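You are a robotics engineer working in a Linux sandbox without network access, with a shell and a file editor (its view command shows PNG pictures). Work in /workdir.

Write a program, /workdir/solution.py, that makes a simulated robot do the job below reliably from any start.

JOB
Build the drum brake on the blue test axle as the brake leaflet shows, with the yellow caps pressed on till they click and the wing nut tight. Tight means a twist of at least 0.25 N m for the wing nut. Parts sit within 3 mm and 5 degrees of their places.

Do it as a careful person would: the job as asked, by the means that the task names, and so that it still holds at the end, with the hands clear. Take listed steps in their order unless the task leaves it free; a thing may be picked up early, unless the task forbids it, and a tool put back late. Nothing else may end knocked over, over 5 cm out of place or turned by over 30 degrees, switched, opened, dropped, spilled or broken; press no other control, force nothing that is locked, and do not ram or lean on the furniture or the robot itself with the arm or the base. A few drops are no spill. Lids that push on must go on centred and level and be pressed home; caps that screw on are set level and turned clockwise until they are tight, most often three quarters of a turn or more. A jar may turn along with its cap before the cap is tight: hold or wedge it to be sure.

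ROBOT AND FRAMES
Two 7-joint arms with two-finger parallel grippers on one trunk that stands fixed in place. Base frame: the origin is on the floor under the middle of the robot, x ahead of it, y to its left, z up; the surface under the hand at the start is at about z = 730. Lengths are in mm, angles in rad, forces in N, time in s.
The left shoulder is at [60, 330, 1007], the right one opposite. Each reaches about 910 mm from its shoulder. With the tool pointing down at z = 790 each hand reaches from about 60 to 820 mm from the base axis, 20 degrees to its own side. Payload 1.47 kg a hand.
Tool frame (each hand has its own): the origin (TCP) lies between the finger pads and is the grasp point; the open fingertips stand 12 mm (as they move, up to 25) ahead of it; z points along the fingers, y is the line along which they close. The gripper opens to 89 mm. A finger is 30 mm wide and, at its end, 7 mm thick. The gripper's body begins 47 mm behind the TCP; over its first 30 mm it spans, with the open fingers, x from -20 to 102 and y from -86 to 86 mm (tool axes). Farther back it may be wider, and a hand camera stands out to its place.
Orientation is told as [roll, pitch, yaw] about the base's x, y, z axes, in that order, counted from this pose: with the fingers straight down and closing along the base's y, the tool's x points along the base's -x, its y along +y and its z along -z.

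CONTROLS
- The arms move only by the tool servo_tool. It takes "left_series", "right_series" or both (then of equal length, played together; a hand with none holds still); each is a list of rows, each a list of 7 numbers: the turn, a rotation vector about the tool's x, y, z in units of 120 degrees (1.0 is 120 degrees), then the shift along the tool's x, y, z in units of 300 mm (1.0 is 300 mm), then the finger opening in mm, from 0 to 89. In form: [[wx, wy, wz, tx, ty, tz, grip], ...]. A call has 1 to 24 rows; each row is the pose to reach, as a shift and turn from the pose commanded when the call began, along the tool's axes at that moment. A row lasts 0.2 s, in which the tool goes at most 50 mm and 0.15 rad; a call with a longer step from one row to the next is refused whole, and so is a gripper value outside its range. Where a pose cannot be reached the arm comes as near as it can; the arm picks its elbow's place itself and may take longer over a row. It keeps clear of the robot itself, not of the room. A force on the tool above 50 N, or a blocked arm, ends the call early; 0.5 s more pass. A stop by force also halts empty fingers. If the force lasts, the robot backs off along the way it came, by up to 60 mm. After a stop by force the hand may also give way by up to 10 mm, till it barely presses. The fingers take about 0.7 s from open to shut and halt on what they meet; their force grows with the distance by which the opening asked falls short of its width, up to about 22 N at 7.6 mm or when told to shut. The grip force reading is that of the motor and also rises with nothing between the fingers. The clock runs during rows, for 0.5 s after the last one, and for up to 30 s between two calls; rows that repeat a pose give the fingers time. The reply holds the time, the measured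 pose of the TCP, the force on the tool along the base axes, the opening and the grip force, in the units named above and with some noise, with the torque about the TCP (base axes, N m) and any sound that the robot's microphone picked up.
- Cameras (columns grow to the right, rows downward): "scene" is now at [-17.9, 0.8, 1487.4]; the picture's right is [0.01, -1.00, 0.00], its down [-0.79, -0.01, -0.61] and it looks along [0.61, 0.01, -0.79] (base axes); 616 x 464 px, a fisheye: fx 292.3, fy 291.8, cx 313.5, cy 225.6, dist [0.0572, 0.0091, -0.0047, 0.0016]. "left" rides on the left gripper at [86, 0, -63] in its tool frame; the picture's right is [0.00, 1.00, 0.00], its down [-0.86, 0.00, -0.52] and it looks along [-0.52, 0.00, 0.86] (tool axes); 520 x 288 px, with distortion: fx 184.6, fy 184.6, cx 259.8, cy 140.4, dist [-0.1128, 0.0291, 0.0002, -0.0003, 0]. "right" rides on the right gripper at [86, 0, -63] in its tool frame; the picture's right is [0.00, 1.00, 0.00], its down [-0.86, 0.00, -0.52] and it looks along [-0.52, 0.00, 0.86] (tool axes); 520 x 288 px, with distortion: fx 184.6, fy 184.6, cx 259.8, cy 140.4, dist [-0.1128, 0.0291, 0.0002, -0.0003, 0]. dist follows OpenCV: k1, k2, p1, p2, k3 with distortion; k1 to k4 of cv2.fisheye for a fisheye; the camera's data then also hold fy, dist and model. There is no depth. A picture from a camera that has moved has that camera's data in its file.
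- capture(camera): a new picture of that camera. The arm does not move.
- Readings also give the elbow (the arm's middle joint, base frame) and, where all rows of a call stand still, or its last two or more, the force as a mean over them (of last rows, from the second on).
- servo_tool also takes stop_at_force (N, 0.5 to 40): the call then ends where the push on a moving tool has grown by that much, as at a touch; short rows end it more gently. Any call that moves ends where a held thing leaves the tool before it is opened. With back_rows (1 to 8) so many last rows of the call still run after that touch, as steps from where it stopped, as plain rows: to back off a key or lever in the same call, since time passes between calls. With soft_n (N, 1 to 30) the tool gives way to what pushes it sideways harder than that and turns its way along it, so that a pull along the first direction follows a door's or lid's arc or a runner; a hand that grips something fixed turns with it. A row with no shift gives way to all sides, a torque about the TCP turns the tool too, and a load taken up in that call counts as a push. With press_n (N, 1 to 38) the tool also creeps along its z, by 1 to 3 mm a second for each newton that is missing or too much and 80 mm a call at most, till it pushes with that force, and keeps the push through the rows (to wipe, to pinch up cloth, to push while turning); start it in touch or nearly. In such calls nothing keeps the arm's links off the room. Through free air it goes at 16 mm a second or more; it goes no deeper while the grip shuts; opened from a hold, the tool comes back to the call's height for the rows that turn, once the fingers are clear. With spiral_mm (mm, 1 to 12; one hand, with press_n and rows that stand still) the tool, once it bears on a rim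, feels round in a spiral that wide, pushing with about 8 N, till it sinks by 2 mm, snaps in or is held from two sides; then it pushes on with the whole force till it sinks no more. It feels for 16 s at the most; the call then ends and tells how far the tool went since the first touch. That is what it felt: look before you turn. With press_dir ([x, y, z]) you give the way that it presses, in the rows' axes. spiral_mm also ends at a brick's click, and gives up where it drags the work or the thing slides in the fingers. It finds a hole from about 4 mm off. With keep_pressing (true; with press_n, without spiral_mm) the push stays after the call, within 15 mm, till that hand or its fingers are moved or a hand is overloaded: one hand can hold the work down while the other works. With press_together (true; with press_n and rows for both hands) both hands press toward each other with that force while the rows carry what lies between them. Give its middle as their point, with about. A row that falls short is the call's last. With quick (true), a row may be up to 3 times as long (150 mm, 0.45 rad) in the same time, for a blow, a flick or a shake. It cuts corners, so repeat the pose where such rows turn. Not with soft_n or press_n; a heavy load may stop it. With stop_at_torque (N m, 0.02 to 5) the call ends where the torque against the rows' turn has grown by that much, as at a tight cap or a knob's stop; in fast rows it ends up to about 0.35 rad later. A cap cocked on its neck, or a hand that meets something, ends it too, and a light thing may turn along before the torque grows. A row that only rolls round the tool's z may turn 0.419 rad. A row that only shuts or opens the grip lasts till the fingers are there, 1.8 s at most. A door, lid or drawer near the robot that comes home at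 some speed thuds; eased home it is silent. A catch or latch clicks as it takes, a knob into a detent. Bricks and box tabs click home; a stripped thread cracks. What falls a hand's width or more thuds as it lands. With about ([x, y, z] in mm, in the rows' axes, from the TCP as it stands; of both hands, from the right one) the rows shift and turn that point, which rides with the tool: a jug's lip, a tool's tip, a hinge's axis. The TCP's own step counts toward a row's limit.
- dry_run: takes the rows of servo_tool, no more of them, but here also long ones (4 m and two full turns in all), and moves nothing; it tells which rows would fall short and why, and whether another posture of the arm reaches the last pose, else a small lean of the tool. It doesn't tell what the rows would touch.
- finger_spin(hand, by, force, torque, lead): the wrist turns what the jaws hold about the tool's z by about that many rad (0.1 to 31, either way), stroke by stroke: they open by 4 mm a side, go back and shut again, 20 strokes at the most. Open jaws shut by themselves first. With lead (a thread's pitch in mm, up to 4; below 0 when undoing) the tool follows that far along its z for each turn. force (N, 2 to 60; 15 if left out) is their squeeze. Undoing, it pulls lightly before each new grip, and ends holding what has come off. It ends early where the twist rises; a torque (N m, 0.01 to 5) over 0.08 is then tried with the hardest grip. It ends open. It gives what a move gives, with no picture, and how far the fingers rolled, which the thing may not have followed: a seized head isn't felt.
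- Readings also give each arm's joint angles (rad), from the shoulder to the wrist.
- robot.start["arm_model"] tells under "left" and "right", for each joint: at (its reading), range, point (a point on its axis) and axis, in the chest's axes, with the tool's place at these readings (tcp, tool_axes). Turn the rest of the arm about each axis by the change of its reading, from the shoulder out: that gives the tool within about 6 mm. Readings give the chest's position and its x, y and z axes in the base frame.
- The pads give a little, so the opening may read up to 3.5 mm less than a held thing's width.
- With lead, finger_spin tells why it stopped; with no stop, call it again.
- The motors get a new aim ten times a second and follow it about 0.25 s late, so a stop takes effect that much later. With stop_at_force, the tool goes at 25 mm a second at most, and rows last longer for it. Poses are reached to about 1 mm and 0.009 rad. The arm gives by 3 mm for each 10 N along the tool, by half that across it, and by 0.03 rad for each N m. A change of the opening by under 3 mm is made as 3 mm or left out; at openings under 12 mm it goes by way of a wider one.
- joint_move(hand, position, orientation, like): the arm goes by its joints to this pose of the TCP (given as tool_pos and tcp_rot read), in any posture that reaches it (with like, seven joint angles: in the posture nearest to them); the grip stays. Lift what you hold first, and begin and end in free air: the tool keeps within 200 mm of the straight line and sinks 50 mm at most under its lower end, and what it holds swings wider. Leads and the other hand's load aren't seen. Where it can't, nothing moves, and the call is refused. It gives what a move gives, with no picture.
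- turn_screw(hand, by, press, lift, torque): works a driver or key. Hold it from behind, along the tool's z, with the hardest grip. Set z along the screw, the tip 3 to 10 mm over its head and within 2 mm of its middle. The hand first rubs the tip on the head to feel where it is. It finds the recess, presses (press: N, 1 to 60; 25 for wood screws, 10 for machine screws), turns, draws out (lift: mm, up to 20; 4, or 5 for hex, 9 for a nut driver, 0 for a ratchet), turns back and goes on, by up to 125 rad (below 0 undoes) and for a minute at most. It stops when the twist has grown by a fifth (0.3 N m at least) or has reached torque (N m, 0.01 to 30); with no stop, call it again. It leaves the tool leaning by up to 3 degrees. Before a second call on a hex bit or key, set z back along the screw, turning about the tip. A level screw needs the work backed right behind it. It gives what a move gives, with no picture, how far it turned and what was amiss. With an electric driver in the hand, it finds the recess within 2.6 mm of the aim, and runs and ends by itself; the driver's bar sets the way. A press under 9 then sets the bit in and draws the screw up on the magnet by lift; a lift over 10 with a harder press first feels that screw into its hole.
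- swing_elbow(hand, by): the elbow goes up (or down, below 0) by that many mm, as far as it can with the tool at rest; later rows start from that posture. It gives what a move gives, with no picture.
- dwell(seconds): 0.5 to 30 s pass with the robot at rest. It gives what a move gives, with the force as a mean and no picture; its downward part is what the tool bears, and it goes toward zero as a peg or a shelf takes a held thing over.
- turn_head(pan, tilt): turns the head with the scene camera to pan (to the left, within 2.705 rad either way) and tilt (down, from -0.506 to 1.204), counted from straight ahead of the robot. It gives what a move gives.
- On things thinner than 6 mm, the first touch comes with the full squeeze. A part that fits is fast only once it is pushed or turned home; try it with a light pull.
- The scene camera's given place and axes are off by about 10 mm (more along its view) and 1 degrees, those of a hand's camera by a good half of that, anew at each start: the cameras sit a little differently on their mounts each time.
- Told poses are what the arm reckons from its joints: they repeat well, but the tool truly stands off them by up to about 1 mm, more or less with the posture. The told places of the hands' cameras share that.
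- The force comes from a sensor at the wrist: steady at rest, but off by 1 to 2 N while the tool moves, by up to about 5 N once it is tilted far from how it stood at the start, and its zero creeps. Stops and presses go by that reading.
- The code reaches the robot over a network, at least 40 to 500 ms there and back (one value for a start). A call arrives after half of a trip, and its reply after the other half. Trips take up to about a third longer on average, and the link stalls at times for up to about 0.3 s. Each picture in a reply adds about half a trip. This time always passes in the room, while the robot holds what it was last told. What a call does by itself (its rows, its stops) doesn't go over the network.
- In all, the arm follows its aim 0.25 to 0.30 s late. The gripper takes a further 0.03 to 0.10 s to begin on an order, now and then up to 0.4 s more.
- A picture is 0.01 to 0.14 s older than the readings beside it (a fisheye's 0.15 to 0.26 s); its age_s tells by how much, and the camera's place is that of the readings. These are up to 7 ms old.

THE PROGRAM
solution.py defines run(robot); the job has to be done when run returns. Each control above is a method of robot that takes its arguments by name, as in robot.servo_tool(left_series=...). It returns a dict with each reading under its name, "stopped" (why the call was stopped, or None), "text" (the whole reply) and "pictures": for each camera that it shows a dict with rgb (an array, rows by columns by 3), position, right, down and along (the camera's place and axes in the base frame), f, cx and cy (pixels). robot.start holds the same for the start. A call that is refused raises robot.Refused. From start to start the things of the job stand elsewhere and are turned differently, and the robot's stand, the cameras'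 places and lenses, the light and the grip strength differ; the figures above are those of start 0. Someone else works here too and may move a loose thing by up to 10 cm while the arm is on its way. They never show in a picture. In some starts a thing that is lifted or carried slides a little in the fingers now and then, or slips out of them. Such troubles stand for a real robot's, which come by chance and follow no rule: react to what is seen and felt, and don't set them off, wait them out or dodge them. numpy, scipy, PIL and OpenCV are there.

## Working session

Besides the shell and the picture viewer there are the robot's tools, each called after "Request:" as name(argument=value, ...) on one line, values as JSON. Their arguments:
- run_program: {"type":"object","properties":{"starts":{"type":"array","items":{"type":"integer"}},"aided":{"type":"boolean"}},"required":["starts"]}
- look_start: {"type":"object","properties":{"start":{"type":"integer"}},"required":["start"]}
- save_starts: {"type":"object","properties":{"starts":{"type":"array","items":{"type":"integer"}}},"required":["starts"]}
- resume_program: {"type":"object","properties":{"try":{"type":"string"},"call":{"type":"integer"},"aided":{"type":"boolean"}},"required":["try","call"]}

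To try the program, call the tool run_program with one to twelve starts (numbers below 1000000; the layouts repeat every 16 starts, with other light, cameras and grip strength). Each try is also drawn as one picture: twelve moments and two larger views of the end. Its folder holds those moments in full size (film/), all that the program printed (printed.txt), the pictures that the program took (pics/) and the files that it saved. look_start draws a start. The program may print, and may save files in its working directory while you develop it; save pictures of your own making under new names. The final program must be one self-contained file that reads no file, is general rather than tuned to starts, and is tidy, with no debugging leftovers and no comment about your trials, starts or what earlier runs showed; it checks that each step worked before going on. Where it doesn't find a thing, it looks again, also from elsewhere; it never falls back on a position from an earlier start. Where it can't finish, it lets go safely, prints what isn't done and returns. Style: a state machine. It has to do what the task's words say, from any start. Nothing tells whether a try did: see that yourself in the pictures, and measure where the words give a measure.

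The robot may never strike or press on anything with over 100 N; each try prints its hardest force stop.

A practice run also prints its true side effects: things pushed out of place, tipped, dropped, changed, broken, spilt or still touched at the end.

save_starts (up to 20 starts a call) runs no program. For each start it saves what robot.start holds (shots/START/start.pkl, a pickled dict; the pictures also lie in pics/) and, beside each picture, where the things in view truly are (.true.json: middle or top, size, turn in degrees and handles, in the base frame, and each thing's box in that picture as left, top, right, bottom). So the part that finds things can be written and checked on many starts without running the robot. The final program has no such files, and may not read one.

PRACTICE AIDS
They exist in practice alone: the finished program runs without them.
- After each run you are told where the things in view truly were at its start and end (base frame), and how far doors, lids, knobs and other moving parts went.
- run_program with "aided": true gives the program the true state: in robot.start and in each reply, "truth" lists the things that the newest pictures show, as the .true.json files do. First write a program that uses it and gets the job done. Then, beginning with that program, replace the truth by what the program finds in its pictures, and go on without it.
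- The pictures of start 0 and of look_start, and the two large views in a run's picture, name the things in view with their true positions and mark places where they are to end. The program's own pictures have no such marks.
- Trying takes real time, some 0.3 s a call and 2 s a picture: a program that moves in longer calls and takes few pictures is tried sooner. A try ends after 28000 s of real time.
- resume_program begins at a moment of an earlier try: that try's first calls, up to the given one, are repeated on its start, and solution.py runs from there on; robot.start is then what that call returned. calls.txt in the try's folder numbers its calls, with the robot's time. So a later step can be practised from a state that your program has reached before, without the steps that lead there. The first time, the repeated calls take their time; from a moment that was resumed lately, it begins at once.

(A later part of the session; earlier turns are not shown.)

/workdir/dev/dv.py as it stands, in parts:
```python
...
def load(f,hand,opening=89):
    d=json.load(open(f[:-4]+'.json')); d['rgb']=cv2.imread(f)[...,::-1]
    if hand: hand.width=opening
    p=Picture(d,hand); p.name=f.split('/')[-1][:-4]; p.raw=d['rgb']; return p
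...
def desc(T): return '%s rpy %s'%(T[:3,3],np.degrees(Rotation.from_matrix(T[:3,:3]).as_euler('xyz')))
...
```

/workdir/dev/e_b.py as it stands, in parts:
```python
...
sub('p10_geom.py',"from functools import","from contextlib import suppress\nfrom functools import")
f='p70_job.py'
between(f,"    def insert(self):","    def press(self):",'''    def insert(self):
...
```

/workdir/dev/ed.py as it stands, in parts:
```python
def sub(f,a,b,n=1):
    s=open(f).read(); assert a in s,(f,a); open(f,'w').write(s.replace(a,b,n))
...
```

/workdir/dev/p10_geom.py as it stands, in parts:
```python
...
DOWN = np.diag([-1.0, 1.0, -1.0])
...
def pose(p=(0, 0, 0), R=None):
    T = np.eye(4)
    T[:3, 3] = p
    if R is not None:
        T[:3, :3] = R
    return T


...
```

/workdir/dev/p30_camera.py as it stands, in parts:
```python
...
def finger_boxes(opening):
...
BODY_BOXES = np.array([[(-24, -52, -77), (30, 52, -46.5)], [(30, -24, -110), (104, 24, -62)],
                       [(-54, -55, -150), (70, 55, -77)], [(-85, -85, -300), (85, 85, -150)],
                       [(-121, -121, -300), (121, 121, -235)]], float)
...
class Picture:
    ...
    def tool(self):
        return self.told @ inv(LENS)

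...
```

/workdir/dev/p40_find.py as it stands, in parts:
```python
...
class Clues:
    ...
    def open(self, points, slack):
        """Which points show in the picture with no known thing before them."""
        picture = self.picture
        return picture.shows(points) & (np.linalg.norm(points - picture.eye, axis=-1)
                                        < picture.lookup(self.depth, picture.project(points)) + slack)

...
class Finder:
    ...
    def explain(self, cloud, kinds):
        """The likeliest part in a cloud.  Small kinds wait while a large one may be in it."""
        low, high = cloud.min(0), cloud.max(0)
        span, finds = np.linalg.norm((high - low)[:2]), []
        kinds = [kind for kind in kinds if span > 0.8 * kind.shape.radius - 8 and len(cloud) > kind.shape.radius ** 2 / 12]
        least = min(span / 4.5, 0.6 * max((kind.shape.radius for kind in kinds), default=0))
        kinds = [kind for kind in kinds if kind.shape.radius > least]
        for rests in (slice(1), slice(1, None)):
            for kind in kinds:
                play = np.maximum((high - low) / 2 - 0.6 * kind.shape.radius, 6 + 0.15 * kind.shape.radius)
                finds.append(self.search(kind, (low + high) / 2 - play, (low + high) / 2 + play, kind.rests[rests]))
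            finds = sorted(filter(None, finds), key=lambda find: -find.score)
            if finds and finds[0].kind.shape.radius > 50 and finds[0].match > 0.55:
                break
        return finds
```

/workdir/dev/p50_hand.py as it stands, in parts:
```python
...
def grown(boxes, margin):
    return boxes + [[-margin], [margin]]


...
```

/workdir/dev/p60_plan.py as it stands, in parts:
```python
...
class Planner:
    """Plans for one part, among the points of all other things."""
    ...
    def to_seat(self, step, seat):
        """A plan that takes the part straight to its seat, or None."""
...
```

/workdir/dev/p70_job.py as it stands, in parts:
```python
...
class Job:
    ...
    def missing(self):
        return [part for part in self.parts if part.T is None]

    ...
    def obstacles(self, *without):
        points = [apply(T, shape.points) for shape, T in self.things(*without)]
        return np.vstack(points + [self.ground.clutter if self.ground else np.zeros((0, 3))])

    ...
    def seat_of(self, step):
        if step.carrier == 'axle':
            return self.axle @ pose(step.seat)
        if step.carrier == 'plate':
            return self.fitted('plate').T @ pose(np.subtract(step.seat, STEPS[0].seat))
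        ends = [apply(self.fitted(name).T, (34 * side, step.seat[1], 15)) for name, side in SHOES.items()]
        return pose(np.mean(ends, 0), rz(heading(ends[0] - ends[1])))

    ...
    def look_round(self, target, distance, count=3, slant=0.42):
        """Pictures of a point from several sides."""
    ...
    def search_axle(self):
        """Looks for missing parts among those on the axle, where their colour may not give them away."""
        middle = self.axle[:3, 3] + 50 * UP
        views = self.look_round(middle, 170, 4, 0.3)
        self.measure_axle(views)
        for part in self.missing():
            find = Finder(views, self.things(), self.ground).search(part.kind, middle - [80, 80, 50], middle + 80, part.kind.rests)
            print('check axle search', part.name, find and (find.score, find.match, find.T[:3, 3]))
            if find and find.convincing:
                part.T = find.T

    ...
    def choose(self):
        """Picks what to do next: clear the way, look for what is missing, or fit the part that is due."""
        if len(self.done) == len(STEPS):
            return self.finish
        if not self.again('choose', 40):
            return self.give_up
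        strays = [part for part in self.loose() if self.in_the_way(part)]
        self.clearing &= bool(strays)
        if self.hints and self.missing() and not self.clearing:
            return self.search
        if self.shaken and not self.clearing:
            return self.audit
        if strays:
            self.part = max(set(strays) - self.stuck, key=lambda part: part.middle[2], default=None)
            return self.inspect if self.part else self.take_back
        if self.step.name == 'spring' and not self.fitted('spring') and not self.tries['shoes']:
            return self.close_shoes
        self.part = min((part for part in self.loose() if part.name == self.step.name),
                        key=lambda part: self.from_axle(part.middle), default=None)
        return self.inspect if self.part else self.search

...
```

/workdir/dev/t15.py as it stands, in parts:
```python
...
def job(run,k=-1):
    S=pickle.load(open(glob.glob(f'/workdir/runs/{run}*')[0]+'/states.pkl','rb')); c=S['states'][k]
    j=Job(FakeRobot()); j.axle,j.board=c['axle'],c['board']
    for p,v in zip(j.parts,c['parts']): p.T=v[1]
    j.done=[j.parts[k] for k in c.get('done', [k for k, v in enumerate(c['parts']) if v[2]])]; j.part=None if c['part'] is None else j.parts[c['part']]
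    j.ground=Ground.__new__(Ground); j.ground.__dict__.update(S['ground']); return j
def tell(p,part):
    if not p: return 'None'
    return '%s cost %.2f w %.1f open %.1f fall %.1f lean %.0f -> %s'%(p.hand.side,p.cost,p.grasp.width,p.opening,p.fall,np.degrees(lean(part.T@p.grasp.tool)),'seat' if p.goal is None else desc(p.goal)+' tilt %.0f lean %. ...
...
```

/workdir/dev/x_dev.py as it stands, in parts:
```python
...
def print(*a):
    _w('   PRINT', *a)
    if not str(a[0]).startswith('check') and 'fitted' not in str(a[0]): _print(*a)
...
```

```bash
cd /workdir/dev && grep -n -B16 -A22 "PRINT pick" /workdir/runs/035_start307/trace.txt | cut -c1-220 | grep -v "pic "; echo; sed -n 436,470p /workdir/runs/035_start311/trace.txt | cut -c1-200 | grep -v "pic "; echo;  grep -n -B16 -A22 "PRINT insert" /workdir/runs/035_start308/trace.txt | cut -c1-220 | grep -v "pic "; cat p60_plan.py
```

```text
397-     near link score 1748 match 0.71 moved 0.7 [ 445.2 -109.8  748.2][ 0.  -0.  91.9]
398-DECIDE #628 t952 cpu96 link 
399-     plan right cost 1.61 w 17 open 31 27 fall 2.9 tool [ 0.   0.  25.4][0. 0. 0.] goal None
400-MEASURE_SEAT #628 t952 cpu97 link 
401-     swing_elbow 631 right None [1.183, 0.66, -0.431, 1.424, 0.29, 1.117, 2.269] [161.9, -137.2, 1208.9] [465.3, 150.9, 880.0] [0.2, 0.3, 0.2] 
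405-     axle [410.2  99.4 730.5][  0.   -0.  -89.9] seat [-0.6 42.3 57. ][ 0.  -0.   0.2]
406-PICK #639 t963 cpu98 link [ 1.24  0.45 -0.46]
410:   PRINT pick: the fingers stopped at 0.0 mm
411-RECOVER #656 t982 cpu98 link [ 1.04  0.29 -0.5 ]
412-     swing_elbow 662 right None [-0.199, -0.78, -0.141, 2.525, -0.101, 1.395, -2.199] [-107.1, -304.1, 1251.9] [300.2, -429.6, 1020.1] [0.2, 0.6, 0.1] 
413-CHOOSE #662 t996 cpu98  
414-INSPECT #662 t996 cpu98 link 
418-     near link score 1749 match 0.68 moved 1.4 [ 446.1 -109.   748.3][ 0.  -0.  92.2]
419-DECIDE #671 t1010 cpu98 link 
420-     plan right cost 1.83 w 43 open 49 53 fall 2.3 tool [ 0.   0.  21.4][ 0.  0. 90.] goal None
421-MEASURE_SEAT #671 t1010 cpu100 link 
425-     axle [410.   99.8 729.6][  0.   -0.  -89.8] seat [-0.1 42.2 57. ][ 0.  -0.   0.1]
426-PICK #681 t1021 cpu100 link [0.44 0.52 0.48]
430-     held w 42.8 grasp err [0.11 0.   0.41 0.   0.   0.  ]
431-EXTRACT #698 t1041 cpu100 link 
432-INSERT #698 t1041 cpu100 link 

     plan right cost 1.62 w 43 open 57 53 fall 0.0 tool [ 0.  0. 24.][ 0.  0. 90.] goal None
MEASURE_SEAT #665 t848 cpu113 link 
     swing_elbow 668 right None [0.981, 0.387, -0.307, 1.815, 0.134, 0.96, 0.609] [161.0, -209.1, 1259.0] [482.6, 30.9, 879.4] [0.1, 0.0, 0.4] 
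     axle [509.9   0.6 730.3][  0.   -0.  -89.5] seat [-0.3 41.9 57. ][-0.   0.  -0.3]
PICK #676 t859 cpu113 link [ 0.85  0.53 -0.3 ]
     held w 42.9 grasp err [-0.12  0.    0.07  0.    0.    0.  ]
EXTRACT #696 t878 cpu113 link 
INSERT #696 t878 cpu113 link 
     #698 {} 16 [ -0.1  42.6 104.8] F [ 0.2  0.1 -0.5] M [-20.  30.  10.] w 42.9   
   PRINT check held link [  0.66 426.07] 0 [0.69 0.46 0.54 0.67 0.56] [-0.13 -0.06 -0.17  0.    0.01 -0.  ]
     #700 {} 2 [ -0.1  42.8 104.6] F [ 0.2  0.2 -0.3] M [-30.  20.  10.] w 42.9   
     #701 {'stop_at_force': 3.5} 8 [-0.5 42.5 95.4] F [ 0.2 -0.4 -0.1] M [ 60.  40. -10.] w 42.9   
     #702 {} 2 [-0.6 42.6 95.7] F [ 0.2 -0.4 -0.1] M [ 60.  40. -10.] w 42.9   
     #703 {} 2 [-0.2 42.5 94.4] F [ 0.1 -0.4 -0.1] M [60. 40.  0.] w 42.9   
     #704 {'stop_at_force': 3.5} 9 [ 0.1 41.7 87.8] F [-0.4  0.1  0.2] M [-10. -60.   0.] w 42.9   
     #705 {'stop_at_force': 7} 3 [ 0.1 42.5 83.5] F [ 0.  -0.3  0. ] M [ 40. -20.  10.] w 42.9   
     #706 {'stop_at_force': 5} 5 [ 0.2 42.7 80.9] F [-1.1 -0.3  3.2] M [-60.   0.  20.] w 42.9   
     #707 {} 3 [-0.  41.8 80. ] F [0.  0.3 0.2] M [-60. -20.  10.] w 52.9   
     #708 {} 1 [-0.  42.4 83.3] F [ 0.   0.1 -0.1] M [-20. -20.   0.] w 52.9   
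     #709 {} 2 [ -0.1  42.3 105.4] F [ 0.   0.1 -0.2] M [-30. -20.   0.] w 52.9   
INSPECT #709 t896 cpu113 link 
     near link score 815 match 0.64 moved 0.5 [552.3   1.2 787.2][ 0.   0.  90.2]
CHECK #718 t910 cpu114 link 
   PRINT check link [-0.06  0.6  -0.01 -0.   -0.   -3.14]
   PRINT link fitted

366-     near link score 1621 match 0.64 moved 0.6 [ 660.6 -209.7  748.6][ 0.  -0.  90.2]
367-DECIDE #566 t790 cpu86 link 
368-     plan right cost 1.74 w 17 open 31 27 fall 2.9 tool [ 0.   0.  25.4][0. 0. 0.] goal None
369-MEASURE_SEAT #566 t790 cpu87 link 
373-     axle [610.3   0.7 730. ][  0.   -0.  -89.8] seat [-0.5 42.  57. ][-0.   0.  -0.1]
374-PICK #576 t800 cpu87 link [ 0.75  0.79 -0.38]
378-     held w 17.2 grasp err [ 0.2   0.   -0.03  0.    0.    0.  ]
379-EXTRACT #593 t817 cpu87 link 
380-INSERT #593 t817 cpu87 link 
381-     #595 {} 16 [ 4.9 94.4 95.7] F [0.  0.1 0.3] M [-10.   0.  10.] w 17.2   
382:   PRINT insert: out of reach
383-RECOVER #595 t821 cpu87 link [ 0.53  1.31 -0.3 ]
384-     dry: right hand would fall short: row 1, 2, 3, 4, 5 (row 1: the arm is stretched; short by 30.0 mm and 0.0 rad; another posture of the arm reaches the last pose)
386-   PRINT check held link [  0.59 360.04] 0 [0.63 0.41 0.3  0.41 0.5 ] [-0.01  0.23  0.35  0.    0.   -0.  ]
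387-     #603 {'stop_at_force': 3.5} 8 [-121.2  -60.    26. ] F [-0.1 -0.2  0.5] M [20. 30.  0.] w 17.2 stopped in row 8 (right hand): the force  
388-CHOOSE #610 t844 cpu88  
389-AUDIT #610 t844 cpu88 link 
392-     swing_elbow 619 right None [0.829, 0.665, -0.38, 1.457, 0.267, 1.121, 0.045] [222.2, -182.1, 1208.3] [583.2, -8.0, 858.2] [-0.3, -0.2, 0.4] 
395-     near cam score 149 match 0.71 moved 1.1 [567.1   1.7 745.3][ -2.1   0.9 -89.4]
396-   PRINT check audit cam 0.6229655164073628 514.8479249105629 0.7125000851272238
397-     near spring score 1334 match 0.65 moved 1.1 [589.1   1.3 781.3][ -0.    0.  -90.4]
398-   PRINT check audit spring 0.680725327156559 1415.2167502045145 0.6486474177784434
399-     near spring score 1246 match 0.62 moved 1.4 [632.1   1.3 781.6][ -0.    0.  -89.9]
400-   PRINT check audit spring 0.6138496208696211 1439.2762478687328 0.6151861657453799
401-CHOOSE #623 t861 cpu99  
402-INSPECT #623 t861 cpu99 link 
403-     swing_elbow 627 right None [-0.187, -0.773, -0.154, 2.517, -0.106, 1.396, -2.199] [-106.0, -307.0, 1252.8] [301.5, -430.8, 1020.7] [-0.4, 0.0, 0.2] 


# ---------------------------------------------------------------------------
# Choosing a grasp that works both where a part lies and where it is to go.
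# ---------------------------------------------------------------------------

Grasp = namedtuple('Grasp', 'tool centre width plain cost')
Plan = namedtuple('Plan', 'cost hand grasp opening twin goal fall release')
MOST_LEAN = rad(69)


@cache
def grasps(kind):
    """All ways to hold a kind of part; tool is the tool's pose in the part's frame."""
    found = []
    for number, (centre, axis, width) in enumerate(kind.grips):
        for y in np.outer((1, -1), axis):
            z = unit(y * y[2] - UP) if abs(y[2]) < 0.99 else np.array([1.0, 0, 0])
            for pitch in np.radians(np.arange(0, 360, 11.25)):
                R = np.column_stack([np.cross(y, z), y, z]) @ ry(pitch)
                found += [Grasp(pose(centre - R @ [offset, 0, fingertip(width) - bite], R), np.array(centre, float), width,
                                number == 0 and offset == 0, 0.06 * abs(offset) + 0.25 * rank + 0.3 * (number and kind.spins in (1, 2) and kind.name != 'plate'))
                          for offset in (0, -6, 6, -11, 11) for rank, bite in enumerate(kind.bites)]
    return found


def hold_of(shape, grasp):
    """How far inside the rims of both pads a grasp has the part; 0 if the fingers cannot shut on it."""
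    local, boxes = apply(inv(grasp.tool), shape.points), finger_boxes(grasp.width + 1.5)
    if ((local[:, None] > boxes[:, 0]) & (local[:, None] < boxes[:, 1])).all(2).any():
        return 0.0
    inside = np.minimum(fingertip(grasp.width) - local[:, 2], 15 - np.abs(local[:, 0]))
    return min(inside[np.abs(side * local[:, 1] - grasp.width / 2) < 3].max(initial=0) for side in (-1, 1))


def hand_boxes(width, opening, margin):
    """The room that the hand takes up while its fingers go from one width to the other."""
    fingers = [finger_boxes(gap) for gap in np.linspace(width, opening, 3)]
    return np.vstack([np.vstack(fingers) + [[-margin, -margin, 0], [margin, margin, 0.2]], grown(BODY_BOXES, margin)])


def lean(T):
    return math.acos(np.clip(-T[2, 2], -1, 1))


class Planner:
    """Plans for one part, among the points of all other things."""

    def __init__(self, part, hands, obstacles, failed):
        self.part, self.kind, self.hands, self.obstacles, self.failed = part, part.kind, hands, obstacles, failed
        self.own = apply(part.T, part.shape.points)
        self.tall = obstacles[obstacles[:, 2] > TABLE + 20][::7]

    def strain(self, hand, T):
        """What a pose costs the arm, or None."""
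        slack = min(hand.slack(T), hand.slack(shifted(T, 45 * UP)))
        if slack <= 0 or lean(T) > MOST_LEAN or lean(T) > 0.6 and hand.forearm_meets(T, self.tall):
            return None
        return lean(T) + 0.015 * max(0, 40 - slack)

    def opening(self, grasp):
        """How wide the fingers can come down round the part and what that costs, or None."""
        tool, hold = self.part.T @ grasp.tool, hold_of(self.kind.shape, grasp)
        if hold < 1.4:
            return None
        for spare, margin, cost in ((14, 4, 0), (9, 2, 0.4), (6, 0.8, 1.0), (4, 0, 2.0)):
            opening = min(WIDE, grasp.width + spare)
            if (rise(tool, hand_boxes(opening, opening, 0), self.own) <= 0
                    and rise(tool, hand_boxes(grasp.width, opening, margin), self.obstacles) <= 0):
                return opening, cost + 0.3 * max(0, 4.5 - hold)
        return None

    def picks(self, worth):
        """The grasps that an arm can take where the part lies, the cheapest first; worth adds to their cost."""
        choices = []
        for grasp in grasps(self.kind):
            tool = self.part.T @ grasp.tool
            if lean(tool) < MOST_LEAN and abs(tool[2, 1]) < 0.6:
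                lowest = tool[2, 3] + fingertip(grasp.width) * tool[2, 2] - 15 * abs(tool[2, 0])
                extra = worth(grasp) if lowest > TABLE else None
                for hand, bias in self.hands if extra is not None else ():
                    strain = self.strain(hand, tool)
                    if strain is not None:
                        doubt = sum(0.4 * np.allclose(plan.grasp.tool[:3, :3], grasp.tool[:3, :3], atol=0.1) + 0.15
                                    for plan in self.failed if plan.hand is hand)
                        choices.append((grasp.cost + strain + extra + bias + doubt + abs(tool[2, 1]), hand, grasp))
        for cost, hand, grasp in sorted(choices, key=lambda choice: choice[0])[:1500]:
            room = self.opening(grasp)
            if room:
                yield cost + room[1], hand, grasp, room[0]

    def best(self, worth, finish):
        plans = []
        for number, (cost, hand, grasp, opening) in enumerate(self.picks(worth)):
            plans += [Plan(cost + extra, hand, grasp, opening, *rest) for extra, *rest in finish(hand, grasp)]
            if number > 120 or plans and number > 24:
                break
        return min(plans, key=lambda plan: plan.cost, default=None)

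    def to_seat(self, step, seat):
        """A plan that takes the part straight to its seat, or None."""
        kind = self.kind
        twins = [kind.about_middle(R) for R in ([rz(rad(a)) for a in range(0, 360, 15)] if step.name == 'nut' else kind.twins)]

        def worth(grasp):
            least = min(lean(pose(R=flip) @ grasp.tool) for flip in kind.flips)
            return 2 * least if least <= step.lean and (grasp.plain or step.lean > 0.01) else None

        def finish(hand, grasp):
            wrist, choices = hand.wrist_turn(self.part.T @ grasp.tool), []
            for twin in twins:
                tool = seat @ twin @ grasp.tool
                strain, turned = self.strain(hand, tool), hand.wrist_turn(tool)
                if strain is not None and lean(tool) <= step.lean + 0.01:
                    if step.name != 'nut':
                        choices.append((strain + 0.12 * abs(turned - wrist), twin, tool))
                    elif abs(turned - rad(272)) < rad(20) and all(hand.slack(tool @ pose(R=rz(a))) > 0 for a in (1.5, 3, 4)):
                        choices.append((strain + abs(turned - rad(272)), twin, tool))
            for cost, twin, tool in sorted(choices, key=lambda choice: choice[0])[:8]:
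                for spare, margin, extra in ((10, 2, 0), (6, 0.8, 0.4)):
                    release = min(WIDE, grasp.width + spare)
                    fall = max(0, rise(tool, hand_boxes(grasp.width, release, margin), self.obstacles))
                    if fall <= step.fall:
                        yield cost + extra + 0.15 * fall, twin, None, fall, release

        return self.best(worth, finish)

    def follow_up(self, goal):
        """What it will cost to take a lying part from the side of its top, as the hand must to stand it up."""
        tools = [pose(apply(goal, self.kind.shape.middle) + 20 * UP, rz(heading(goal[:3, :3] @ flip[:, 2])) @ ry(rad(58)) @ DOWN)
                 for flip in self.kind.flips]
        strains = [(self.strain(hand, tool), tool) for tool in tools for hand, _ in self.hands]
        return min((strain - 1 for strain, tool in strains
                    if strain is not None and rise(tool, grown(BODY_BOXES, 8), self.tall, TABLE - 99) <= 0), default=2.5)

    def to_table(self, spots):
        """A plan that sets the part down on a free spot, to end as nearly upright as the arm can manage, or None."""
        kind, R = self.kind, self.part.T[:3, :3]
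        targets = []
        for down in {tuple(np.round(twin @ -rest[2], 2) + 0.0) for rest in kind.rests for twin in kind.twins}:
            down = unit(np.array(down))
            awry = min(math.acos(np.clip(-(flip @ down)[2], -1, 1)) for flip in kind.flips)
            for short in np.arange(0, kind.topple * (awry < 0.1) + 0.01, 0.2):
                for side in np.arange(0, 2 * PI, PI / 8) if short else [0]:
                    up = -resting(down).T @ rz(side) @ rx(short) @ -UP
                    turned = resting(-R @ up) @ R
                    swing = math.acos(np.clip(up @ R[2], -1, 1))
                    if swing < 2 * MOST_LEAN:
                        targets.append((3 * awry + 1.8 * short + 0.3 * swing, turned, kind.depth(turned), awry > 0.7))
        costs, turns, depths, lying = map(np.array, zip(*targets))

        @cache
        def corners(width):
            return box_corners(hand_boxes(width, min(WIDE, width + 10), 0)).reshape(-1, 3)

        def options(grasp):
            """For each target, its cost and how far the part has to fall at the end."""
            leans = np.arccos(np.clip(-turns[:, 2] @ grasp.tool[:3, 2], -1, 1))
            lowest = (turns[:, 2] @ (apply(grasp.tool, corners(grasp.width)) - kind.shape.middle).T).min(1)
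            falls = np.maximum(0, 0.3 - lowest - depths)
            return np.where((leans < MOST_LEAN) & (falls < 1.5 + 12 * kind.topple), costs + 0.2 * falls + leans, np.inf), falls

        def worth(grasp):
            least = options(grasp)[0].min()
            return least if np.isfinite(least) else None

        def finish(hand, grasp):
            wrist, (prices, falls), choices = hand.wrist_turn(self.part.T @ grasp.tool), options(grasp), []
            for k in prices.argsort()[:2]:
                for extra, spot in spots if np.isfinite(prices[k]) else ():
                    for yaw in np.radians(np.arange(0, 360, 30)):
                        goal = pose(spot + depths[k] * UP - rz(yaw) @ turns[k] @ kind.shape.middle, rz(yaw) @ turns[k])
                        tool = shifted(goal @ grasp.tool, falls[k] * UP)
                        strain = self.strain(hand, tool)
                        if strain is not None:
                            strain += 0.15 * abs(hand.wrist_turn(tool) - wrist) + (lying[k] and self.follow_up(goal))
                            choices.append((prices[k] - prices.min() + extra + strain, goal, falls[k]))
            release = min(WIDE, grasp.width + 10)
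            boxes = hand_boxes(grasp.width, release, 5)
            for cost, goal, fall in sorted(choices, key=lambda choice: choice[0])[:25]:
                if rise(goal @ grasp.tool, boxes, self.obstacles, TABLE - 99) <= fall:
                    yield cost, np.eye(4), goal, fall, release
                    return

        return self.best(worth, finish)
```

```bash
cd /workdir/dev && mkdir -p bak_035 && cp p*.py x_dev.py bak_035/ && cat p10_geom.py p35_base.py ed.py t14.py t15.py
```

```text
import copy
import math
from collections import Counter, namedtuple
from contextlib import suppress
from functools import cache, cached_property

import cv2
import numpy as np
from scipy import ndimage
from scipy.spatial.transform import Rotation

# ---------------------------------------------------------------------------
# Geometry.  A pose is a 4 x 4 matrix; lengths are in mm, angles in rad.
# ---------------------------------------------------------------------------

PI = math.pi
DOWN = np.diag([-1.0, 1.0, -1.0])
UP = np.array([0.0, 0.0, 1.0])


def rad(degrees):
    return math.radians(degrees)


def wrap(angle, period=2 * PI):
    return (angle + period / 2) % period - period / 2


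def unit(v):
    return v / np.maximum(np.linalg.norm(v, axis=-1, keepdims=True), 1e-9)


def turn(vector):
    return cv2.Rodrigues(np.array(vector, float))[0]


def rx(a):
    return turn([a, 0, 0])


def ry(a):
    return turn([0, a, 0])


def rz(a):
    return turn([0, 0, a])


def turn_vector(R):
    return Rotation.from_matrix(R).as_rotvec()


def pose(p=(0, 0, 0), R=None):
    T = np.eye(4)
    T[:3, 3] = p
    if R is not None:
        T[:3, :3] = R
    return T


def inv(T):
    return pose(-T[:3, :3].T @ T[:3, 3], T[:3, :3].T)


def apply(T, points):
    return np.asarray(points, float) @ T[:3, :3].T + T[:3, 3]


def shifted(T, by):
    return pose(T[:3, 3] + by, T[:3, :3])


def heading(v):
    return math.atan2(v[1], v[0])


def tilt(T):
    return math.acos(np.clip(T[2, 2], -1, 1))


# ---------------------------------------------------------------------------
# Solids.  A shape knows its outline from any eye point and what hides it.
# ---------------------------------------------------------------------------

# How each material shows, as a mix of streaks in (redder, bluer) than the table:
# start, end, width, then brightness, its spread and the streak's share.
TONES = {
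    'wood': [((0, 0), (0.045, 0), 0.027, 0, 0.29, 1), ((-0.02, 0.04), (0.08, -0.07), 0.03, -0.45, 0.4, 0.14)],
    'steel': [((-0.16, 0.3), (-0.11, 0.22), 0.028, 0.05, 0.4, 0.6), ((-0.11, 0.22), (0.05, -0.08), 0.03, -0.6, 0.45, 0.4),
              ((-0.16, 0.3), (-0.4, 0.52), 0.04, -0.7, 0.45, 0.15)],
    'dark': [((-0.14, 0.28), (0.02, 0.05), 0.035, -0.85, 0.35, 1)],
    'brass': [((-0.02, -0.12), (0.11, -0.6), 0.05, -0.25, 0.35, 1), ((-0.15, 0.15), (-0.02, -0.12), 0.05, -0.1, 0.45, 0.15)],
    'yellow': [((0, -0.3), (0.06, -1.05), 0.065, 0.22, 0.25, 1)],
    'red': [((0.3, 0.2), (0.75, 0), 0.09, -0.5, 0.5, 1)],
    'brown': [((0.02, 0.13), (0.28, -0.14), 0.035, -0.3, 0.32, 1)],
    'blue': [((-0.25, 0.43), (-0.54, 0.61), 0.04, -0.2, 0.4, 1)],
}


def along_segment(a, b, step):
    n = max(1, round(float(np.linalg.norm(b - a)) / step + 0.013))
    return a + (np.arange(n)[:, None] + 0.5) / n * (b - a)


def in_polygon(polygon, u, v):
    inside = np.zeros(u.shape, bool)
    for (u0, v0), (u1, v1) in zip(polygon, np.roll(polygon, -1, 0)):
        if v0 != v1:
            inside ^= ((v0 > v) != (v1 > v)) & (u < u0 + (v - v0) * (u1 - u0) / (v1 - v0))
    return inside


def sharp_corners(polygon):
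    ahead = unit(np.roll(polygon, -1, 0) - polygon)
    return (ahead * np.roll(ahead, 1, 0)).sum(1) < math.cos(rad(35))


class Turned:
    """A counter-clockwise (radius, height) profile swept round z, in full or along an arc."""

    def __init__(self, tone, profile, at=(0, 0, 0), R=None, arc=None):
        self.tone, self.profile, self.T, self.arc = tone, np.array(profile, float), pose(at, R), arc

    def corners(self):
        r, z = self.profile[:, 0].max(), self.profile[:, 1]
        a = np.linspace(*(self.arc or (0, 2 * PI)), 25)
        return np.array([[k * math.cos(t), k * math.sin(t), h] for t in a
                         for k in (r, self.profile[:, 0].min()) for h in (z.min(), z.max())])

    def covers(self, angle):
        return True if self.arc is None else (angle - self.arc[0]) % (2 * PI) < self.arc[1] - self.arc[0]

    def contains(self, p):
        return (in_polygon(self.profile, np.hypot(p[..., 0], p[..., 1]) + 1e-6, p[..., 2])
                & self.covers(np.arctan2(p[..., 1], p[..., 0])))

    def sides(self):
        return [(a, b) for a, b in zip(self.profile, np.roll(self.profile, -1, 0)) if a[0] + b[0] > 0]

    def ring(self, r, step):
        a0, a1 = self.arc or (0, 2 * PI)
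        a = along_segment(np.array([a0]), np.array([a1]), min(step / max(r, 0.1), 0.6))[:, 0]
        return np.cos(a), np.sin(a)

    def creases(self, step):
        for (r, z), sharp in zip(self.profile, sharp_corners(self.profile)):
            if r > 0 and sharp:
                c, s = self.ring(r, step)
                yield np.c_[r * c, r * s, z + 0 * c], np.c_[-s, c, 0 * c]
        for angle in self.arc or ():
            plane = np.array([[math.cos(angle), math.sin(angle), 0], [0, 0, 1]])
            for a, b in self.sides():
                p = along_segment(a, b, step) @ plane
                yield p, np.tile(unit(b - a) @ plane, (len(p), 1))

    def skin(self, step):
        for a, b in self.sides():
            d = unit(b - a)
            for r, z in along_segment(a, b, step):
                c, s = self.ring(r, step)
                yield np.c_[r * c, r * s, z + 0 * c], np.c_[d[1] * c, d[1] * s, -d[0] + 0 * c]

    def limbs(self, eye, step):
        """The lines along which the curved faces turn away from the eye."""
        rows = [np.c_[p, np.tile(unit(b - a), (len(p), 1))] for a, b in self.sides() if b[1] > a[1]
                for p in [along_segment(a, b, step)]]
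        r, z, dr, dz = np.tile(np.vstack(rows), (2, 1)).T
        cosine = (r + dr * (eye[2] - z) / dz) / max(math.hypot(eye[0], eye[1]), 1e-6)
        angle = heading(eye) + np.repeat([1, -1], len(r) // 2) * np.arccos(np.clip(cosine, -1, 1))
        c, s = np.cos(angle), np.sin(angle)
        return np.c_[r * c, r * s, z], np.c_[dr * c, dr * s, dz], (np.abs(cosine) < 1) & self.covers(angle)


class Slab:
    """A counter-clockwise outline drawn out along z."""

    def __init__(self, tone, outline, z0, z1, at=(0, 0, 0), R=None):
        self.tone, self.outline, self.z, self.T = tone, np.array(outline, float), (z0, z1), pose(at, R)

    def corners(self):
        return np.array([[x, y, z] for x, y in self.outline for z in self.z])

    def contains(self, p):
        return in_polygon(self.outline, p[..., 0], p[..., 1]) & (p[..., 2] > self.z[0]) & (p[..., 2] < self.z[1])

    def creases(self, step):
        for a, b, sharp in zip(self.outline, np.roll(self.outline, -1, 0), sharp_corners(self.outline)):
            lines = [(np.r_[a, z], np.r_[b, z]) for z in self.z]
            for u, v in lines + [(np.r_[a, self.z[0]], np.r_[a, self.z[1]])] * int(sharp):
                p = along_segment(u, v, step)
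                yield p, np.tile(unit(v - u), (len(p), 1))

    def skin(self, step):
        low, high = self.outline.min(0), self.outline.max(0)
        x, y = np.meshgrid(*[along_segment(low[[k]], high[[k]], step)[:, 0] for k in (0, 1)])
        face = np.c_[x.ravel(), y.ravel()][in_polygon(self.outline, x.ravel(), y.ravel())]
        for z, sign in zip(self.z, (-1, 1)):
            yield np.c_[face, np.full(len(face), z)], np.tile(sign * UP, (len(face), 1))
        for a, b in zip(self.outline, np.roll(self.outline, -1, 0)):
            d, p = unit(b - a), along_segment(a, b, step)
            for z in along_segment(np.array(self.z[:1]), np.array(self.z[1:]), step)[:, 0]:
                yield np.c_[p, np.full(len(p), z)], np.tile([d[1], -d[0], 0], (len(p), 1))

    def limbs(self, eye, step):
        return np.zeros((0, 3)), np.zeros((0, 3)), np.zeros(0, bool)


def rod(tone, r, z0, z1, bore=0.0, **where):
    return Turned(tone, [(bore, z0), (r, z0), (r, z1), (bore, z1)], **where)


def pin(tone, r, z0, z1, **where):
    """A rod with a ball end."""
    dome = [(r * math.cos(a), z1 - r + r * math.sin(a)) for a in np.radians([0, 30, 60])]
    return Turned(tone, [(0, z0), (r, z0), *dome, (0, z1)], **where)


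def block(tone, x0, x1, y0, y1, z0, z1, **where):
    return Slab(tone, [(x0, y0), (x1, y0), (x1, y1), (x0, y1)], z0, z1, **where)


class Shape:
    CELL = 0.5

    def __init__(self, *solids, step=2.0):
        self.solids, self.step, self.aspects = solids, step, {}
        corners = np.vstack([apply(s.T, s.corners()) for s in solids])
        self.low, self.high = corners.min(0), corners.max(0)
        self.middle = (self.low + self.high) / 2
        self.radius = float(np.linalg.norm(corners - self.middle, axis=1).max())

    @cached_property
    def grid(self):
        """Which cells lie well inside the shape."""
        origin = self.low - 2 * self.CELL
        grid = np.zeros(np.ceil((self.high - origin) / self.CELL).astype(int) + 3, bool)
        for solid in self.solids:
            corners = (apply(solid.T, solid.corners()) - origin) / self.CELL
            xs, ys, zs = (slice(max(0, int(a) - 1), min(n, int(b) + 2))
                          for a, b, n in zip(corners.min(0), corners.max(0), grid.shape))
            for x in range(xs.start, xs.stop):
                cells = np.moveaxis(np.mgrid[x:x + 1, ys, zs], 0, -1)[0]
                grid[x, ys, zs] |= solid.contains(apply(inv(solid.T), origin + (cells + 0.5) * self.CELL))
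        return ndimage.binary_erosion(grid)

    def filled(self, points):
        cells = ((points - np.float32(self.low)) / self.CELL + 2).astype(np.int32)
        return self.grid.take(np.ravel_multi_index(tuple(np.moveaxis(cells, -1, 0)), self.grid.shape, mode='clip'))

    def hides(self, points, eye):
        """Which points the shape hides from the eye, all in the shape's own frame."""
        rays = unit(eye - points)
        nearest = ((self.middle - points) * rays).sum(1)
        miss = np.linalg.norm(points + nearest[:, None] * rays - self.middle, axis=1)
        hidden = np.zeros(len(points), bool)
        near = np.flatnonzero((miss < self.radius) & (nearest > -self.radius))
        if len(near):
            steps = np.r_[np.arange(0, 12, 0.6), np.arange(12, 2 * self.radius, 1.2)]
            reach = np.maximum(nearest[near] - self.radius, 0)[:, None] + steps
            start, way = np.float32(points[near, None]), np.float32(rays[near, None])
            hidden[near] = self.filled(start + np.float32(reach[..., None]) * way).any(1)
        return hidden

    def gathered(self, pieces):
        points, vectors, tones = [], [], []
        for solid in self.solids:
            for p, v in pieces(solid):
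                points.append(apply(solid.T, p))
                vectors.append(v @ solid.T[:3, :3].T)
                tones += [list(TONES).index(solid.tone)] * len(p)
        return np.vstack(points), np.vstack(vectors), np.array(tones)

    @cached_property
    def creases(self):
        return self.gathered(lambda solid: solid.creases(self.step))[:2]

    @cached_property
    def skin(self):
        """Points spread over the surface, with their normals and tones."""
        return self.gathered(lambda solid: solid.skin(1.3 * self.step))

    @cached_property
    def points(self):
        return np.vstack([self.skin[0], self.creases[0]])

    def lines(self, eye):
        points, tangents = ([a] for a in self.creases)
        real = [np.ones(len(points[0]), bool)]
        for solid in self.solids:
            p, t, ok = solid.limbs(apply(inv(solid.T), eye), self.step)
            points.append(apply(solid.T, p))
            tangents.append(t @ solid.T[:3, :3].T)
            real.append(ok)
        return np.vstack(points), np.vstack(tangents), np.concatenate(real)

    def outline(self, eye):
        """Points and directions of all edges that the eye sees."""
        points, tangents, real = self.lines(eye)
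        real[real] = ~self.hides(points[real], eye)
        return points[real], tangents[real]

    def aspect(self, direction):
        """Samples of the edges and the surface that show from about that direction, around the middle."""
        key = tuple(np.rint(3 * unit(direction)).astype(int))
        if key not in self.aspects:
            toward = unit(np.array(key, float) + [0.03, 0.02, 0])
            eye, shuffle = self.middle + 220 * toward, np.random.default_rng(0).permutation
            points, tangents, real = self.lines(eye)
            edge = shuffle(np.flatnonzero(real))[:350]
            lengths = np.linalg.norm(np.cross(tangents, toward), axis=1) * self.step * real.sum() / len(edge)
            edge = edge[~self.hides(points[edge], eye)]
            spots, normals, tones = self.skin
            facing = (normals * unit(eye - spots)).sum(1)
            face = shuffle(np.flatnonzero(facing > 0.1))[:200]
            areas = facing * (1.3 * self.step) ** 2 * (facing > 0.1).sum() / len(face)
            face = face[~self.hides(spots[face], eye)]
            self.aspects[key] = (points[edge] - self.middle, tangents[edge], lengths[edge],
                                 spots[face] - self.middle, tones[face], areas[face])
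        return self.aspects[key]


# ---------------------------------------------------------------------------
# Finding the blue base, which also serves to calibrate the hands' cameras.
# ---------------------------------------------------------------------------

FOOT = Shape(SHAPES['base'].solids[0], step=4.0)
LEVEL = np.array([1, 1, 0.01, 1e-4, 1e-4, 1])


def blue_patches(picture):
    """The blue patches of about the base's size, the best first: pose and outline in the picture."""
    red, blue, _ = np.moveaxis(picture.colours(), 2, 0)
    found = []
    for limit in (0.72, 0.6, 0.5):
        mask = cv2.morphologyEx((blue - red > limit).astype(np.uint8), cv2.MORPH_CLOSE, np.ones((3, 3)))
        for contour in cv2.findContours(mask, cv2.RETR_EXTERNAL, cv2.CHAIN_APPROX_NONE)[0]:
            if cv2.contourArea(contour) > 60:
                points = picture.on_level(contour[:, 0], TABLE + 8)
                middle, sides, angle = cv2.minAreaRect(points[:, :2].astype(np.float32))
                misfit = abs(math.log(max(sides) / 152)) + abs(math.log((min(sides) + 1) / 114))
                if misfit < 1.0 and 150 < middle[0] < 900 and abs(middle[1]) < 700:
                    T = pose([*middle, TABLE], rz(rad(angle + 90 * (sides[1] > sides[0]))))
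                    found.append((misfit - limit, T, contour))
    return [entry[1:] for entry in sorted(found, key=lambda entry: entry[0])]


def edge_match(shape, T, pictures, others=(), reach=1.0):
    """The share of a thing's edges that the pictures bear out, and the length of those in view in pixels."""
    met = total = 0.0
    for picture in pictures:
        points, tangents = picture.outline(shape, T, others)
        if len(points):
            pixels, normals, length = picture.across(T, points, tangents)
            offset, weight = picture.nearest_edges(pixels, normals, reach + 0.5)
            met += (weight * length / (1 + (offset / reach) ** 4)).sum() * shape.step
            total += length.sum() * shape.step
    return met / max(total, 1), total


def calibrate(hand, pictures, near):
    """Fits the base and the hand's camera mount to views from all round; gives the axle's frame or None."""
    hand.mount, hand.wood = np.eye(4), wood_colour(pictures)
    guesses, stencils = [], []
    for picture in pictures:
        for T, contour in blue_patches(picture):
            if np.linalg.norm(T[:3, 3] - near) < 70:
                stencil = copy.copy(picture)
                stencil.rgb = cv2.GaussianBlur(cv2.fillConvexPoly(np.zeros_like(picture.rgb), cv2.convexHull(contour),
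                                                                  (200, 200, 200)), (0, 0), 1.0)
                guesses.append(T)
                stencils.append(stencil)
                break
    if len(guesses) < 3:
        return None
    yaws = np.array([heading(T[:, 0]) for T in guesses])
    usual = np.angle(np.exp(2j * yaws).sum()) / 2
    rough = pose(np.median([T[:3, 3] for T in guesses], 0), rz(usual + np.median(wrap(yaws - usual, PI))))
    centring = pose(-FOOT.middle * [1, 1, 0])
    rough = fit(FOOT, rough @ centring, stencils, LEVEL * [20, 20, 1, 1, 1, 0.2], reaches=(25, 18, 12, 8, 5, 3),
                calibrate=hand) @ inv(centring)
    base = SHAPES['base']
    T = max((rough @ pose(R=rz(a)) @ centring for a in (0, PI)),
            key=lambda T: edge_match(base, T, pictures, reach=2.5)[0])
    T = fit(base, T, pictures, LEVEL * [5, 5, 1, 1, 1, 0.05], reaches=(3, 3, 2, 2, 1.5, 1.5, 1.2, 1.2), calibrate=hand)
    return T if edge_match(base, T, pictures)[0] > 0.4 else None
def sub(f,a,b,n=1):
    s=open(f).read(); assert a in s,(f,a); open(f,'w').write(s.replace(a,b,n))
def between(f,a,b,new):
    s=open(f).read(); i=s.index(a); j=s.index(b,i) if b else len(s); open(f,'w').write(s[:i]+new+s[j:])
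# offline survey recognition: t14.py [-p] RUN...
from dv import *
import resource,cProfile,pstats
def survey(run):
    if run.startswith('020'):
        H,P=calibrated(run); A=H['right'].axle; k=int(run.split('start')[1])
    else:
        S,H,P,g=session(run,10**9 if 0 else [s for s in pickle.load(open(glob.glob(f'/workdir/runs/{run}*')[0]+'/states.pkl','rb'))['states'] if s['state']=='choose'][0]['call']); A=[s for s in S if s['state']=='choose'][0]['axle']; k=int(run.split('start')[1])
    for p in P: del p.raw
    j=Job.__new__(Job); j.parts=[Part(s.name) for s in STEPS]; j.axle=A; j.board=None; j.done=[]
    t=time.process_time(); j.ground=Ground(P,A); j.board=find_board(j.ground,P,j.things())
    hints=j.recognise(P,A[:2,3]-[310,500],A[:2,3]+[370,450])
    T=truth(k); out=[]
    for name,at in [(p.name,p.T) for p in j.parts]+[('board',j.board)]:
        if at is None: out.append(name+' MISSING'); continue
        e=min([np.linalg.norm(apply(at,SHAPES[name].middle)-t['centre']) for n,_,t in T if n==name] or [-1])
        if e>4 or e<0: out.append('%s %.0f'%(name,e))
    print(run,len(P),'cpu %.0f'%(time.process_time()-t),'rss %.0f'%(resource.getrusage(0).ru_maxrss/1024),'foreign %d'%j.ground.foreign.sum(),out,np.array(hints).round().tolist(),flush=True)
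    return j
if __name__=='__main__':
    a=sys.argv[1:]
    if a[0]=='-p':
        cProfile.run('survey(a[1])','/tmp/prof'); pstats.Stats('/tmp/prof').sort_stats('cumtime').print_stats(32)
    else:
        for r in a: survey(r)
# planning from a stored state: t15.py RUN [state index]
from dv import *
class FakeRobot:
    start={f'{s}_{k}':v for s in('left','right') for k,v in dict(tool_pos=[300,0,1000],tcp_rot=[0,0,0],wrist_force=[0,0,0],ft_torque=[0,0,0],gripper_width=89).items()}|{'left_joint angles':[0]*7,'right_joint angles':[0]*7}
def job(run,k=-1):
    S=pickle.load(open(glob.glob(f'/workdir/runs/{run}*')[0]+'/states.pkl','rb')); c=S['states'][k]
    j=Job(FakeRobot()); j.axle,j.board=c['axle'],c['board']
    for p,v in zip(j.parts,c['parts']): p.T=v[1]
    j.done=[j.parts[k] for k in c.get('done', [k for k, v in enumerate(c['parts']) if v[2]])]; j.part=None if c['part'] is None else j.parts[c['part']]
    j.ground=Ground.__new__(Ground); j.ground.__dict__.update(S['ground']); return j
def tell(p,part):
    if not p: return 'None'
    return '%s cost %.2f w %.1f open %.1f fall %.1f lean %.0f -> %s'%(p.hand.side,p.cost,p.grasp.width,p.opening,p.fall,np.degrees(lean(part.T@p.grasp.tool)),'seat' if p.goal is None else desc(p.goal)+' tilt %.0f lean %.0f'%(np.degrees(tilt(p.goal)),np.degrees(lean(p.goal@p.grasp.tool))))
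if __name__=='__main__':
    j=job(sys.argv[1]); part=j.part
    for it in range(4):
        t=time.time(); pl=Planner(part,[(h,0) for h in j.hands],j.obstacles(part),[]); p=pl.to_seat(j.step,j.seat_of(j.step)) or pl.to_table(j.free_spots(part,part.middle))
        print(desc(part.T),tell(p,part),'%.1fs'%(time.time()-t))
        if not p or p.goal is None: break
        R=part.kind.levelled(p.goal[:3,:3]) if tilt(p.goal)<0.7 else p.goal[:3,:3]; part.T=pose(np.r_[apply(p.goal,part.shape.middle)[:2],TABLE+part.kind.depth(R)]-R@part.shape.middle,R)
```

```bash
cd /workdir/dev && cat > e40.py <<'E'
from ed import *
sub('p40_find.py',"""        kinds = [kind for kind in kinds if span > 0.8 * kind.shape.radius - 8 and len(cloud) > kind.shape.radius ** 2 / 12]
""","""        kinds = [kind for kind in kinds if span > 0.8 * kind.shape.radius - 8
                 and len(cloud) > np.sort(kind.shape.high - kind.shape.low)[1:].prod() / 40]
""")
sub('p60_plan.py',"""    fingers = [finger_boxes(gap) for gap in np.linspace(width, opening, 3)]
    return np.vstack([np.vstack(fingers) + [[-margin, -margin, 0], [margin, margin, 0.2]], grown(BODY_BOXES, margin)])
""","""    gaps = np.linspace(width, opening, 3)
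    fingers = np.vstack([finger_boxes(gap) for gap in gaps])
    inward = np.minimum(margin, np.abs(np.abs(fingers[:, :, 1]).min(1) - width / 2) + 0.8)
    fingers += [[-margin, -margin, 0], [margin, margin, 0.2]]
    fingers[0::2, 1, 1] -= margin - inward[0::2]
    fingers[1::2, 0, 1] += margin - inward[1::2]
    return np.vstack([fingers, grown(BODY_BOXES, margin)])
""")
sub('p70_job.py',"""        if self.hints and self.missing() and not self.clearing:
            return self.search
""","""        if self.missing() and not self.clearing and (self.hints or not self.done and not self.tries['survey']):
            return self.search
""")
sub('p70_job.py',"""        views = self.look_round(middle, 170, 4, 0.3)
""","""        views = self.look_round(middle, 170, 4, 0.9 if self.tries['survey'] == 3 else 0.3)
""")
E
python3 e40.py; cat > t24.py <<'E'
from t15 import *
for run in ('035_start311','035_start307','035_start308','035_start306','035_start312','035_start314','035_start315'):
    S=pickle.load(open(glob.glob(f'/workdir/runs/{run}*')[0]+'/states.pkl','rb'))['states']
    seen=set()
    for k,s in enumerate(S):
        if s['state']=='measure_seat':
            j=job(run,k); part=j.part
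            if part.name not in ('link','washer','cap') or part.name in seen: continue
            seen.add(part.name)
            pl=Planner(part,[(h,0) for h in j.hands],j.obstacles(part),[]); p=pl.to_seat(j.step,j.seat_of(j.step))
            print(run,part.name,part.T[2,3].round(1),tell(p,part),p and desc(p.grasp.tool@pose(R=DOWN)),p and p.release)
E
timeout 500 python3 t24.py; timeout 300 python3 t14.py 035_start313
```

```text
035_start311 link 748.0 right cost 0.68 w 43.0 open 57.0 fall 2.2 lean 0 -> seat [ 0.    0.   21.41] rpy [ 0.  0. 90.] 53
035_start311 cap 740.0 right cost 0.01 w 14.6 open 28.6 fall 0.0 lean 0 -> seat [ 0.    0.   27.57] rpy [   0.    0. -150.] 24.6
035_start311 washer 748.0 right cost 0.32 w 29.6 open 43.6 fall 2.1 lean 0 -> seat [ 0.    0.   22.44] rpy [   0.    0. -165.] 39.6
035_start307 link 748.0 right cost 0.68 w 43.0 open 57.0 fall 2.3 lean 0 -> seat [ 0.    0.   21.41] rpy [ 0.  0. 90.] 53
035_start307 cap 730.0 right cost 0.00 w 14.6 open 28.6 fall 0.0 lean 0 -> seat [ 0.    0.   27.57] rpy [ 0.  0. -0.] 24.6
035_start307 washer 748.0 right cost 0.32 w 29.6 open 43.6 fall 2.1 lean 0 -> seat [ 0.    0.   22.44] rpy [   0.    0. -150.] 39.6
035_start308 link 748.0 right cost 0.81 w 43.0 open 57.0 fall 2.2 lean 0 -> seat [ 0.    0.   21.41] rpy [ 0.  0. 90.] 53
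035_start308 cap 730.0 right cost 0.08 w 14.6 open 28.6 fall 0.0 lean 0 -> seat [ 0.    0.   27.57] rpy [   0.    0. -165.] 24.6
035_start308 washer 748.0 right cost 0.33 w 29.6 open 43.6 fall 2.1 lean 0 -> seat [ 0.    0.   22.44] rpy [   0.    0. -165.] 39.6
035_start306 link 748.0 right cost 0.69 w 43.0 open 57.0 fall 2.3 lean 0 -> seat [ 0.    0.   21.41] rpy [ 0.  0. 90.] 53
035_start306 cap 730.0 right cost 0.00 w 14.6 open 28.6 fall 0.0 lean 0 -> seat [ 0.    0.   27.57] rpy [ 0.  0. -0.] 24.6
035_start306 washer 748.0 right cost 0.33 w 29.6 open 43.6 fall 2.1 lean 0 -> seat [ 0.    0.   22.44] rpy [   0.    0. -165.] 39.6
035_start312 link 748.0 right cost 0.69 w 43.0 open 57.0 fall 2.3 lean 0 -> seat [ 0.    0.   21.41] rpy [ 0.  0. 90.] 53
035_start312 cap 730.0 right cost 0.00 w 14.6 open 28.6 fall 0.0 lean 0 -> seat [ 0.    0.   27.57] rpy [   0.    0. -165.] 24.6
035_start312 washer 748.0 right cost 0.33 w 29.6 open 43.6 fall 2.1 lean 0 -> seat [ 0.    0.   22.44] rpy [   0.    0. -150.] 39.6
035_start314 link 748.0 right cost 0.68 w 43.0 open 57.0 fall 2.3 lean 0 -> seat [ 0.    0.   21.41] rpy [ 0.  0. 90.] 53
035_start314 cap 730.0 right cost 0.01 w 14.6 open 28.6 fall 0.0 lean 0 -> seat [ 0.    0.   27.57] rpy [  0.   0. 180.] 24.6
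035_start314 washer 748.0 right cost 0.32 w 29.6 open 43.6 fall 2.1 lean 0 -> seat [ 0.    0.   22.44] rpy [  0.   0. 165.] 39.6
035_start315 link 748.0 right cost 0.66 w 43.0 open 57.0 fall 2.2 lean 0 -> seat [ 0.    0.   21.41] rpy [ 0.  0. 90.] 53
035_start315 cap 740.0 right cost 0.00 w 14.6 open 28.6 fall 0.0 lean 0 -> seat [ 0.    0.   27.57] rpy [   0.    0. -150.] 24.6
035_start315 washer 748.0 right cost 0.33 w 29.6 open 43.6 fall 2.1 lean 0 -> seat [ 0.    0.   22.44] rpy [  0.   0. 180.] 39.6
035_start313 32 cpu 55 rss 697 foreign 7576 [] [[862.0, 371.0, 768.0]]
```

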